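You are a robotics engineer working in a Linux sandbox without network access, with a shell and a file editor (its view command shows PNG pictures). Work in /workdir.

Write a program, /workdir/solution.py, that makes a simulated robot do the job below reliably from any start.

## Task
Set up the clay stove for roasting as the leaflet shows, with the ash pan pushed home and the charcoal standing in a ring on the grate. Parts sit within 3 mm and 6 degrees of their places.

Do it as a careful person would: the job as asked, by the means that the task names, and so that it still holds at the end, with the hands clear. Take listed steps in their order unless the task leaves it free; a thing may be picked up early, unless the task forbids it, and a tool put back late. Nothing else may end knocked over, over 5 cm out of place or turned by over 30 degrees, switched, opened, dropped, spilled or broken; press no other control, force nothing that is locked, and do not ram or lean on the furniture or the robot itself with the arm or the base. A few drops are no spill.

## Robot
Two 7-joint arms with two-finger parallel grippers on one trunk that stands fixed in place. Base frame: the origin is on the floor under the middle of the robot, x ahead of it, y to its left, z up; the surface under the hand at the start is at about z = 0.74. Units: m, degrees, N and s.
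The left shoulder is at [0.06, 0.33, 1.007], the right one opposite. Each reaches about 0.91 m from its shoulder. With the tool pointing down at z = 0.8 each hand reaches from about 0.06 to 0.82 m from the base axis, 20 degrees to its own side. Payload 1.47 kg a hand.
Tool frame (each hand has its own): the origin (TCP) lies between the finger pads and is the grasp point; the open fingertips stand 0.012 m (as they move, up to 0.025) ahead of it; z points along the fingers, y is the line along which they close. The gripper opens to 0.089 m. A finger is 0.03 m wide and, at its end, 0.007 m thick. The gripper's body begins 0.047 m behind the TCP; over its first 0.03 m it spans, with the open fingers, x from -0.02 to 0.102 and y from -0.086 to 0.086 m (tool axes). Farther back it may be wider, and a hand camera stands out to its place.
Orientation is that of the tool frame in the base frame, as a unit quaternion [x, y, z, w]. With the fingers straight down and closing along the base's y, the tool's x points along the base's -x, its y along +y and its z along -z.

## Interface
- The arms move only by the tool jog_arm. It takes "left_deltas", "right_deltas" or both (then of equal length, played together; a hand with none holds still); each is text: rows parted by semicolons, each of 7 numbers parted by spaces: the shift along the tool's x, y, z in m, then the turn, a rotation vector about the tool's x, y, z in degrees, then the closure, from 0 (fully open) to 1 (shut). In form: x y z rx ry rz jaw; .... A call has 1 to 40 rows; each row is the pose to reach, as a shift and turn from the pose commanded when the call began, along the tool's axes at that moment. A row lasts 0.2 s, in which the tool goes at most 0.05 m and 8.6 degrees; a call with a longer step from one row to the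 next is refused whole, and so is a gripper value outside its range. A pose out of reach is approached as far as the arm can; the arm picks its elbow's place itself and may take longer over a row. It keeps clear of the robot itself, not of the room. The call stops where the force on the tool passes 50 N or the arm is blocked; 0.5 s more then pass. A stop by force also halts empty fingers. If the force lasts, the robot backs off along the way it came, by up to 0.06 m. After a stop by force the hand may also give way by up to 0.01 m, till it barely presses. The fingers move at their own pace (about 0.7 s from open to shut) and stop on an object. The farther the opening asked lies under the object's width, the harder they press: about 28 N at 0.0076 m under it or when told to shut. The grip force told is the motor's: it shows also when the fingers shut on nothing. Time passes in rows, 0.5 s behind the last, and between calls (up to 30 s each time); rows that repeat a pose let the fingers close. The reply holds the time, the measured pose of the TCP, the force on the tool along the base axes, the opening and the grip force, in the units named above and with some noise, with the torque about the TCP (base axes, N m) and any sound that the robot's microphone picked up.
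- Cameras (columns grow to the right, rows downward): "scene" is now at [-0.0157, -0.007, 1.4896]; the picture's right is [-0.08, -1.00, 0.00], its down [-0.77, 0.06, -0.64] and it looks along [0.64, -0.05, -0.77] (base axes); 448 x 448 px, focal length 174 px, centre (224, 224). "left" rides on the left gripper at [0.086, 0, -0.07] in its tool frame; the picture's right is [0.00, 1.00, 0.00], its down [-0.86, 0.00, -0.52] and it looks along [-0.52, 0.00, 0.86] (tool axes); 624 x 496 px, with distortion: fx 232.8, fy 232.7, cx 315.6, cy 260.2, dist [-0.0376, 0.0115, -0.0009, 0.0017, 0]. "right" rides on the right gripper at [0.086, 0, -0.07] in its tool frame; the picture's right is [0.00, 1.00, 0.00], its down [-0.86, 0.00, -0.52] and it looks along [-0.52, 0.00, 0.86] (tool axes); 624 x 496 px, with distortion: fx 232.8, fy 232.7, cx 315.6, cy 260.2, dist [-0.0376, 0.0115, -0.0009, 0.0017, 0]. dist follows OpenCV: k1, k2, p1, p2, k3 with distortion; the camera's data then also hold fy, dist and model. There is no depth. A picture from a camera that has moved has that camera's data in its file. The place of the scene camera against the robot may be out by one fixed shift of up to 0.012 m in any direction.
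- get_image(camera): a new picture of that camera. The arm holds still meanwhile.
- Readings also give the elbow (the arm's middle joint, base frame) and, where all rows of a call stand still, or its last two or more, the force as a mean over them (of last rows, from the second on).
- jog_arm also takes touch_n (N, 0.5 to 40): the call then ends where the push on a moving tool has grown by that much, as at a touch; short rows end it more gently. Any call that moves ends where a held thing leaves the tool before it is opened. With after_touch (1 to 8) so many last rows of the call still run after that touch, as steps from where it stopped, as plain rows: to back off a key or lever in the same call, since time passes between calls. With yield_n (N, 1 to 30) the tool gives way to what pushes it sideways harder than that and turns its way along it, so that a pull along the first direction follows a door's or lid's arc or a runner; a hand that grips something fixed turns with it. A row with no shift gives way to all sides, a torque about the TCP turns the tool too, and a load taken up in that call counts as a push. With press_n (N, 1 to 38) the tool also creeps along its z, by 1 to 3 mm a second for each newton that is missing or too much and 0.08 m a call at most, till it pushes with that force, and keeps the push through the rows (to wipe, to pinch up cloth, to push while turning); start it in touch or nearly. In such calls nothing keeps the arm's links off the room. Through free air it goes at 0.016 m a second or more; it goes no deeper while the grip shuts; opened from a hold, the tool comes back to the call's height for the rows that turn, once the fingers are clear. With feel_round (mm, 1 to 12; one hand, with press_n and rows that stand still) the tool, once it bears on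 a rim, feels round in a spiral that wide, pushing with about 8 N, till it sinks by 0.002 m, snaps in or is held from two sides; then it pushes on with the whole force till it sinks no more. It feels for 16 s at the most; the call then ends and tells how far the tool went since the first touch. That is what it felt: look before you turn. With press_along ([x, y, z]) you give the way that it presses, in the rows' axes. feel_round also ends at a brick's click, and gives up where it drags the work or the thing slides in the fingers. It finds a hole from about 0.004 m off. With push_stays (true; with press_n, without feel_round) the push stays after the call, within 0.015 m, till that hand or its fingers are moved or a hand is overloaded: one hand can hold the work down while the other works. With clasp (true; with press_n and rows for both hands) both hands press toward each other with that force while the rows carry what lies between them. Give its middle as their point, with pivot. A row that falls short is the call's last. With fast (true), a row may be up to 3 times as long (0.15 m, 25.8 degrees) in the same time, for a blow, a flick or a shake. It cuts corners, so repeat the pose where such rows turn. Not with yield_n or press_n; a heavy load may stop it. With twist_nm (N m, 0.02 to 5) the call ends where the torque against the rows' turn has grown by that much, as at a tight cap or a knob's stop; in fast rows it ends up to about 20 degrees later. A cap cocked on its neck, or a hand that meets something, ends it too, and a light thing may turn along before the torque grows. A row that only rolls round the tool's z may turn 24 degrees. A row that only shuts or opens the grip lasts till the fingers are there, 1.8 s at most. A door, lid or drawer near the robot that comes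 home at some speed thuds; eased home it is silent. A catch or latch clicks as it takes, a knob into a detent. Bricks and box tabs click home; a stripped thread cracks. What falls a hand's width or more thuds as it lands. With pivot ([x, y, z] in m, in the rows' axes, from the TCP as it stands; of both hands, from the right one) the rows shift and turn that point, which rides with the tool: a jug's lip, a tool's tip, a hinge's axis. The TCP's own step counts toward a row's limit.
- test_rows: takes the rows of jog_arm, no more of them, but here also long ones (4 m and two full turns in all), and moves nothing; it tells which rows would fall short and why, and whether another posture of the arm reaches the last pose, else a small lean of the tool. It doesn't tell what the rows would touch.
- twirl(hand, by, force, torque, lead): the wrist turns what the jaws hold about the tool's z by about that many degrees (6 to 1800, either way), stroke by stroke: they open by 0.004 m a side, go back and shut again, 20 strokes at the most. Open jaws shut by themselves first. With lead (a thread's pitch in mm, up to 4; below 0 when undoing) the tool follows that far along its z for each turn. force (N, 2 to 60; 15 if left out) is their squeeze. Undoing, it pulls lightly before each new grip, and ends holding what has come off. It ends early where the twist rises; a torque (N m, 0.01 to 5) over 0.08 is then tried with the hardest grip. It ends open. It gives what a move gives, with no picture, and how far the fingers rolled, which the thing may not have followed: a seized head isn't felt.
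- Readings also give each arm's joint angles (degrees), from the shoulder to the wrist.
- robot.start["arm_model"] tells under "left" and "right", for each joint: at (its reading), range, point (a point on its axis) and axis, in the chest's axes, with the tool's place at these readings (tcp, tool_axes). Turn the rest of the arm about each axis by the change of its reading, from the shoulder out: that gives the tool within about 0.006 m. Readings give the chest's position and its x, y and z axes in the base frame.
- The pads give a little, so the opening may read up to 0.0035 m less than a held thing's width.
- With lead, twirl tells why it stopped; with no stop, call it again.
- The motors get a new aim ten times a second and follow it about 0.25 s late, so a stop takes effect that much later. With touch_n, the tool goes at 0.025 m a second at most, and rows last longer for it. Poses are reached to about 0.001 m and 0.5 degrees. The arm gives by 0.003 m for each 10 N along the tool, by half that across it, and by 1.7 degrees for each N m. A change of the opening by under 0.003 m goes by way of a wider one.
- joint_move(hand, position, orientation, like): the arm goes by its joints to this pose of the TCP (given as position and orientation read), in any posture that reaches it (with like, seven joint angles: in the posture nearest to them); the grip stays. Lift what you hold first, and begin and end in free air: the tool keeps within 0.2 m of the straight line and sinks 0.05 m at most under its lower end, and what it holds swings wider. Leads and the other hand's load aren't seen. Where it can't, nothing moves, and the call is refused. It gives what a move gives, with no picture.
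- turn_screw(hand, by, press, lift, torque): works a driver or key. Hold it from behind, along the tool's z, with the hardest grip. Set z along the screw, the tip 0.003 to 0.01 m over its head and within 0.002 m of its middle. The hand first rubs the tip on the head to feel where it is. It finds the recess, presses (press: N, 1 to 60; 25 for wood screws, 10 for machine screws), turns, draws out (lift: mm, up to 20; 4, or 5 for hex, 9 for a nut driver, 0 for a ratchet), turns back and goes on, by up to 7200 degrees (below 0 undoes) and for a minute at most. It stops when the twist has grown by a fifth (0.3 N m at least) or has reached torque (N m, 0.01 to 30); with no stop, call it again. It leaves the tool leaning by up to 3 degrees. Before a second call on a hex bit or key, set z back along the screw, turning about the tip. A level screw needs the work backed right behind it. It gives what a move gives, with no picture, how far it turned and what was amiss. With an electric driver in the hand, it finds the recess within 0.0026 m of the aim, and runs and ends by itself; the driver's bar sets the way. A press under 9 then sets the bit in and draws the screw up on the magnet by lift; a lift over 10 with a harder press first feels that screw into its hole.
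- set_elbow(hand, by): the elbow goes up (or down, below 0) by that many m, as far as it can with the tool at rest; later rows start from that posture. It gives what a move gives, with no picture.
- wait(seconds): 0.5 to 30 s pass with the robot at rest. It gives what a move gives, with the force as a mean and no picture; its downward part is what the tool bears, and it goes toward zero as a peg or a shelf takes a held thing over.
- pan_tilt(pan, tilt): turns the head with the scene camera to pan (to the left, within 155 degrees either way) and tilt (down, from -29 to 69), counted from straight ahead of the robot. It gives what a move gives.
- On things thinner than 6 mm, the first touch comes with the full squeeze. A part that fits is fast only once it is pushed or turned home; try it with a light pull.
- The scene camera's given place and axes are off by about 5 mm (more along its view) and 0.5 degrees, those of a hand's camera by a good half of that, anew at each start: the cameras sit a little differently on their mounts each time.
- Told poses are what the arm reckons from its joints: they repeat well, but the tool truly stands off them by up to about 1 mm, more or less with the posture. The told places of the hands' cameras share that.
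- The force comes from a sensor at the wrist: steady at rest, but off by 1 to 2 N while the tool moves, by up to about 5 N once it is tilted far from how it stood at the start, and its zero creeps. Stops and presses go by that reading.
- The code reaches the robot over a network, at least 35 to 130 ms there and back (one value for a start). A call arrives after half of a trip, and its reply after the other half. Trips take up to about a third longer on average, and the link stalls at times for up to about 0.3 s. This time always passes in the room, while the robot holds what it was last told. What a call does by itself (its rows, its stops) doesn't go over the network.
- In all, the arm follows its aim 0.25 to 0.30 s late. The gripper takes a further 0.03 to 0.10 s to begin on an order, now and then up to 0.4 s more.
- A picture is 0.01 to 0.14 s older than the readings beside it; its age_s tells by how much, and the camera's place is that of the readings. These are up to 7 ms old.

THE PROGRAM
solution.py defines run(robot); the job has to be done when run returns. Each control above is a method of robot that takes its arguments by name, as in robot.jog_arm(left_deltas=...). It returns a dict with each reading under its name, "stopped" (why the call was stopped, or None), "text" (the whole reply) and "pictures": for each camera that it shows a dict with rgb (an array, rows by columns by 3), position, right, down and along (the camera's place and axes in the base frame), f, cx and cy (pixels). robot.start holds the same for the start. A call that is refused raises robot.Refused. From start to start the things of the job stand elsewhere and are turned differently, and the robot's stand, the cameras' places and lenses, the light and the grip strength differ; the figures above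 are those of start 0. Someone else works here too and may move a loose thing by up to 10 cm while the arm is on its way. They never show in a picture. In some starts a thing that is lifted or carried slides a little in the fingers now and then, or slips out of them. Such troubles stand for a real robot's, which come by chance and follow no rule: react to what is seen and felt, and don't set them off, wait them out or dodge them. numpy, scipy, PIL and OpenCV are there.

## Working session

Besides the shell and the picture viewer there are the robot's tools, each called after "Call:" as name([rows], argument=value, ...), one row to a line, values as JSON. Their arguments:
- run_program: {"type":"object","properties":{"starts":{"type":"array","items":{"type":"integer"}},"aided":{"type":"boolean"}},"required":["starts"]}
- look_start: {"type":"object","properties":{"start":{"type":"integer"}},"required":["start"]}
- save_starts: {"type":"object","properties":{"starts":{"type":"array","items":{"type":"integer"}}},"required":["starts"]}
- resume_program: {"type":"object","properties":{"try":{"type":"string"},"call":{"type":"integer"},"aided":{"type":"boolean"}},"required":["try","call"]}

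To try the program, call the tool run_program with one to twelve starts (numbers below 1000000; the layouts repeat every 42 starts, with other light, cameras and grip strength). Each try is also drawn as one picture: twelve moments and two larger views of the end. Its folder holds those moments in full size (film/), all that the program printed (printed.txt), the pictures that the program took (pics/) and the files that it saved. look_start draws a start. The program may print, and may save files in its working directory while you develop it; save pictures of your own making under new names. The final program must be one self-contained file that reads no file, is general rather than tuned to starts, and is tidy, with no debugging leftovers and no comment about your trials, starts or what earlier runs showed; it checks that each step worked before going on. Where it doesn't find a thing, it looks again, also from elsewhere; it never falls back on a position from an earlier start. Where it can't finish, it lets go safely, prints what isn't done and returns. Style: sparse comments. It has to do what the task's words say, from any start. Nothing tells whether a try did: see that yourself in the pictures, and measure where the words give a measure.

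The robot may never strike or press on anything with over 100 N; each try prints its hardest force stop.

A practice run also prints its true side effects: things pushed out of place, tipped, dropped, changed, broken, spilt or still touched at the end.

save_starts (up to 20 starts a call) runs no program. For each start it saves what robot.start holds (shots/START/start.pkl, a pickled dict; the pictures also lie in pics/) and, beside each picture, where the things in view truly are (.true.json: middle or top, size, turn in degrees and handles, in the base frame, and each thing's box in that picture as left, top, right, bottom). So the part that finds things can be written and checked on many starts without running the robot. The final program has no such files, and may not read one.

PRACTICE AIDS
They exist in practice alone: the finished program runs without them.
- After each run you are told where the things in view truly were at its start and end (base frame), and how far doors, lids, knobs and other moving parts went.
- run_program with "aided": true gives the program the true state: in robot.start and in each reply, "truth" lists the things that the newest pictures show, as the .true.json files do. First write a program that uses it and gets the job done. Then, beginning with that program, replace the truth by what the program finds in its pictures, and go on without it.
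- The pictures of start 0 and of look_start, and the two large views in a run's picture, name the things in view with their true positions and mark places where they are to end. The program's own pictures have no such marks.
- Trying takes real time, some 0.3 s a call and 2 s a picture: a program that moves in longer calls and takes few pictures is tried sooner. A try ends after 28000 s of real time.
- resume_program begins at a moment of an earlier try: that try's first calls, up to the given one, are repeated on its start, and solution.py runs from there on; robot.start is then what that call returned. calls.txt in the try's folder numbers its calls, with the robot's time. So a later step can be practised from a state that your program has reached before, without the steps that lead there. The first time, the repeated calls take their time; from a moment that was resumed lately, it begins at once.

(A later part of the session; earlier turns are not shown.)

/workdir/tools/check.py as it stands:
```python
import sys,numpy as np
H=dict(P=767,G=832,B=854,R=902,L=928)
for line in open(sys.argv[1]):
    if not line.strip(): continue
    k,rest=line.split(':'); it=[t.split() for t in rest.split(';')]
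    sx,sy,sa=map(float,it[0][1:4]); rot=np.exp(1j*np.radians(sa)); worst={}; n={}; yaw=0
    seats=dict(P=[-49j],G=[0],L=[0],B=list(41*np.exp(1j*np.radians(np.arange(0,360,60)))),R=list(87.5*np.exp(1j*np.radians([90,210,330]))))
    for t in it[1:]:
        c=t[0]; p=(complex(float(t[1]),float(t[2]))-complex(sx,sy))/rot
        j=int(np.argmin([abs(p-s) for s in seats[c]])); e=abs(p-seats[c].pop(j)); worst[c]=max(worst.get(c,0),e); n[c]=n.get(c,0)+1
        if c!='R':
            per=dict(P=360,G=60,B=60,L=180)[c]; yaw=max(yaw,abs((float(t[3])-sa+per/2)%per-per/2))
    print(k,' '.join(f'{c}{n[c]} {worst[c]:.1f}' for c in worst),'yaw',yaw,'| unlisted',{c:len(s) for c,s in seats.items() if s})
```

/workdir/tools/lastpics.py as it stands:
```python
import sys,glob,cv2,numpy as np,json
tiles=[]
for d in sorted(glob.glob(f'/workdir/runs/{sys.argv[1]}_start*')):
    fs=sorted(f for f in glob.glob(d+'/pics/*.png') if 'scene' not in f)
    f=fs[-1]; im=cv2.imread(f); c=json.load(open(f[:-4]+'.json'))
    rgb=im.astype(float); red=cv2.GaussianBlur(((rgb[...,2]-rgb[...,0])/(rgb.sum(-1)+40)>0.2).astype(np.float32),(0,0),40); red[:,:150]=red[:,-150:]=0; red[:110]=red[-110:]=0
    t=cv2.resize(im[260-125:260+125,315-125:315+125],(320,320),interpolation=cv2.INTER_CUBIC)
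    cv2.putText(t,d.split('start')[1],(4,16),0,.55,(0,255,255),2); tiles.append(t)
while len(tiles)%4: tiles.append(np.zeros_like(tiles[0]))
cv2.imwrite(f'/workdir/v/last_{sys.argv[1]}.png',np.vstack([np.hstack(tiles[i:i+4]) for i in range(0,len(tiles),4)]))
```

```bash
cd /workdir; cat > /tmp/e043.txt <<'E'
1077: S 557 -1 -24; P 537 -46 -24; G 556 -1 -24; B 524 -24 96; B 519 16 -24; B 595 -18 36; B 552 40 -84; B 591 22 96; B 561 -42 156; R 593 80; R 470 -11; R 609 -72; L 557 -1 156
1078: S 596 67 -79; P 548 58 -79; G 598 67 160; B 589 107 -19; B 559 80 161; B 628 93 40; B 636 54 101; B 605 26 -19; B 566 40 101; R 568 -16; R 683 84; R 538 133; L 597 67 -79
1079: S 591 80 173; P 599 129 173; G 592 80 -7; B 608 42 173; B 567 47 -67; B 576 117 -66; B 616 114 -7; B 551 85 173; B 633 75 53; R 521 132; R 580 -6; R 672 116; L 593 81 173
1080: S 543 3 -20; P 526 -44 -20; G 544 3 -81; B 551 -38 160; B 505 18 40; B 536 43 160; B 575 28 -140; B 582 -11 40; B 512 -24 -140; R 456 -12; R 600 -64; R 574 85; L 544 2 -20
1081: S 529 -48 10; P 537 -97 11; G 528 -48 -49; B 555 -80 70; B 569 -41 11; B 514 -87 131; B 542 -10 -110; B 488 -57 -170; B 502 -17 10; R 612 -78; R 462 -105; R 512 38; L 529 -48 -170
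1082: S 547 -1 13; P 558 -50 13; B 587 7 13; B 519 28 14; B 536 -41 133; B 558 38 -46; B 507 -11 13; B 576 -32 134; R 527 84; R 483 -62; R 631 -26; L 548 -1 13
1083: S 558 108 -1; P 555 58 -1; G 558 108 -2; B 577 72 -1; B 538 144 178; B 599 107 179; B 516 108 -2; B 536 73 58; B 580 142 -121; R 560 196; R 481 66; R 633 62; L 558 108 178
1084: S 562 -6 -162; P 546 41 -162; G 561 -6 -42; B 571 33 -162; B 553 -46 78; B 523 -18 -42; B 531 21 18; B 600 6 78; B 592 -34 -162; R 476 12; R 589 -89; L 563 -6 18
1085: S 493 62 2; P 494 13 2; G 492 63 -117; B 515 27 2; B 471 96 62; B 474 26 122; B 452 60 62; B 512 98 -178; B 534 64 123; R 418 16; R 571 21; R 489 150; L 493 63 2
E
python tools/check.py /tmp/e043.txt; python tools/lastpics.py 042; python tools/lastpics.py 043
python - <<'E'
import cv2,numpy as np
t=[]
for r in ('042','043'):
    im=cv2.imread(f'/workdir/v/last_{r}.png')
    t+=[cv2.resize(im[320*(i//4):320*(i//4+1),320*(i%4):320*(i%4+1)],(220,220),interpolation=cv2.INTER_AREA) for i in range(9)]
cv2.imwrite('/workdir/v/last_both.png',np.vstack([np.hstack(t[i:i+6]) for i in range(0,18,6)]))
E
cat runs/04[0-3]*/printed.txt | sort | uniq -c | sort -rn; grep -l slipped runs/04[0-3]*/printed.txt | wc -l
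md5sum solution.py /tmp/final_v3.py runs/043_start1085/solution.py runs/040_start1044/solution.py
grep -n "#" solution.py | grep -v "^[0-9]*:# ---" ; grep -n "open(\|pickle\|truth\|import \|print(" solution.py; python -m pyflakes solution.py 2>&1 | head; sed -n 1,20p solution.py
```

```text
1077 P1 0.2 G1 1.0 B6 1.4 R3 1.1 L1 0.0 yaw 0 | unlisted {}
1078 P1 0.4 G1 2.0 B6 1.8 R3 1.1 L1 1.0 yaw 1.0 | unlisted {}
1079 P1 2.1 G1 1.0 B6 1.3 R3 1.9 L1 2.2 yaw 1.0 | unlisted {}
1080 P1 1.0 G1 1.0 B6 1.5 R3 1.1 L1 1.4 yaw 1.0 | unlisted {}
1081 P1 0.9 G1 1.0 B6 2.0 R3 1.8 L1 0.0 yaw 1.0 | unlisted {}
1082 P1 1.3 B6 1.5 R3 1.3 L1 1.0 yaw 1.0 | unlisted {'G': 1}
1083 P1 2.4 G1 0.0 B6 1.4 R3 0.9 L1 0.0 yaw 1.0 | unlisted {}
1084 P1 0.9 G1 1.0 B6 1.2 R2 0.5 L1 1.0 yaw 0 | unlisted {'R': 1}
1085 P1 0.7 G1 1.4 B6 0.8 R3 1.1 L1 1.0 yaw 1.0 | unlisted {}
     41 The stove is set up.
     13 Looking again, as a thing slipped out of the left hand.
      6 Looking again, as the briquette is not where it was.
      4 Looking again, as the fingers missed the briquette.
      3 Looking again, as the pot rest is stuck fast.
      2 Looking again, as the pot rest is not where it was.
      1 Not in place: 1 pot rest, 1 grill
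      1 Looking again, as the fingers met something over the ash pan.
      1 Looking again, as a thing slipped out of the right hand.
9
a2044afb02ab5823490ac3c92b7c2a51  solution.py
a2044afb02ab5823490ac3c92b7c2a51  /tmp/final_v3.py
a2044afb02ab5823490ac3c92b7c2a51  runs/043_start1085/solution.py
a2044afb02ab5823490ac3c92b7c2a51  runs/040_start1044/solution.py
683:# Beside the table; its frame lies midway between the trays.
1608:        leeway = (0.003, 0.003, 0.0015, 0, 0, 0.02 if pins else 0)  # the height takes up the camera's own error
1773:                held[1, 3] = 0  # the fingers have centred it
2:import itertools
3:import math
4:from collections import Counter, namedtuple
5:from collections.abc import Callable
6:from dataclasses import dataclass, replace
7:from functools import cached_property, lru_cache
9:import cv2
10:import numpy as np
11:from scipy import ndimage
12:from scipy.spatial.transform import Rotation
1818:                print(f'Looking again, as {trouble}.')
1836:        print(f'The hands could not be parked: {trouble}.')
1838:    print('Not in place: ' + ', '.join(f'{count} {name}' for name, count in missing.items()) if missing else 'The stove is set up.')
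python3.13: No module named pyflakes
"""Sets up the clay stove: ash pan, grate, ring of charcoal, pot rests and grill."""
import itertools
import math
from collections import Counter, namedtuple
from collections.abc import Callable
from dataclasses import dataclass, replace
from functools import cached_property, lru_cache

import cv2
import numpy as np
from scipy import ndimage
from scipy.spatial.transform import Rotation

TABLE = 0.740
TRAY_FLOOR = 0.745
TRAY_RIM = 0.754
TRAVEL = 1.025
HOVER = 0.05
FULL_WIDTH = 0.0887
UP = np.array([0.0, 0.0, 1.0])
```

View /workdir/v/last_both.png

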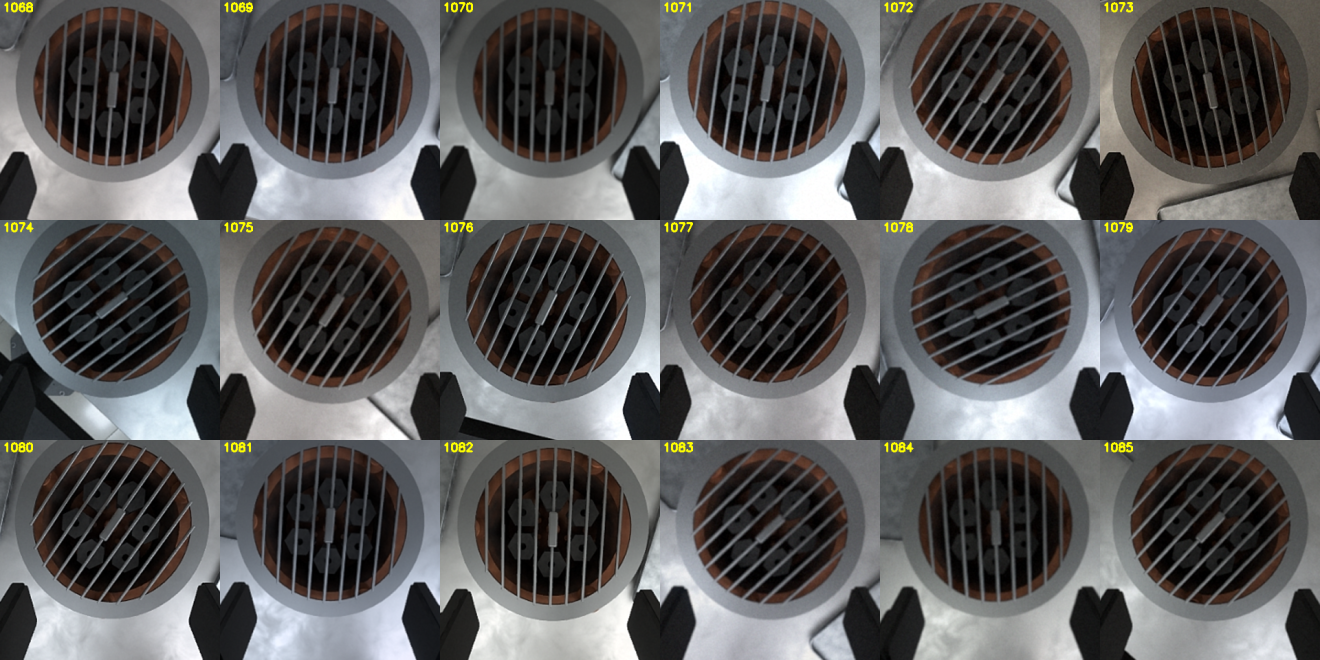

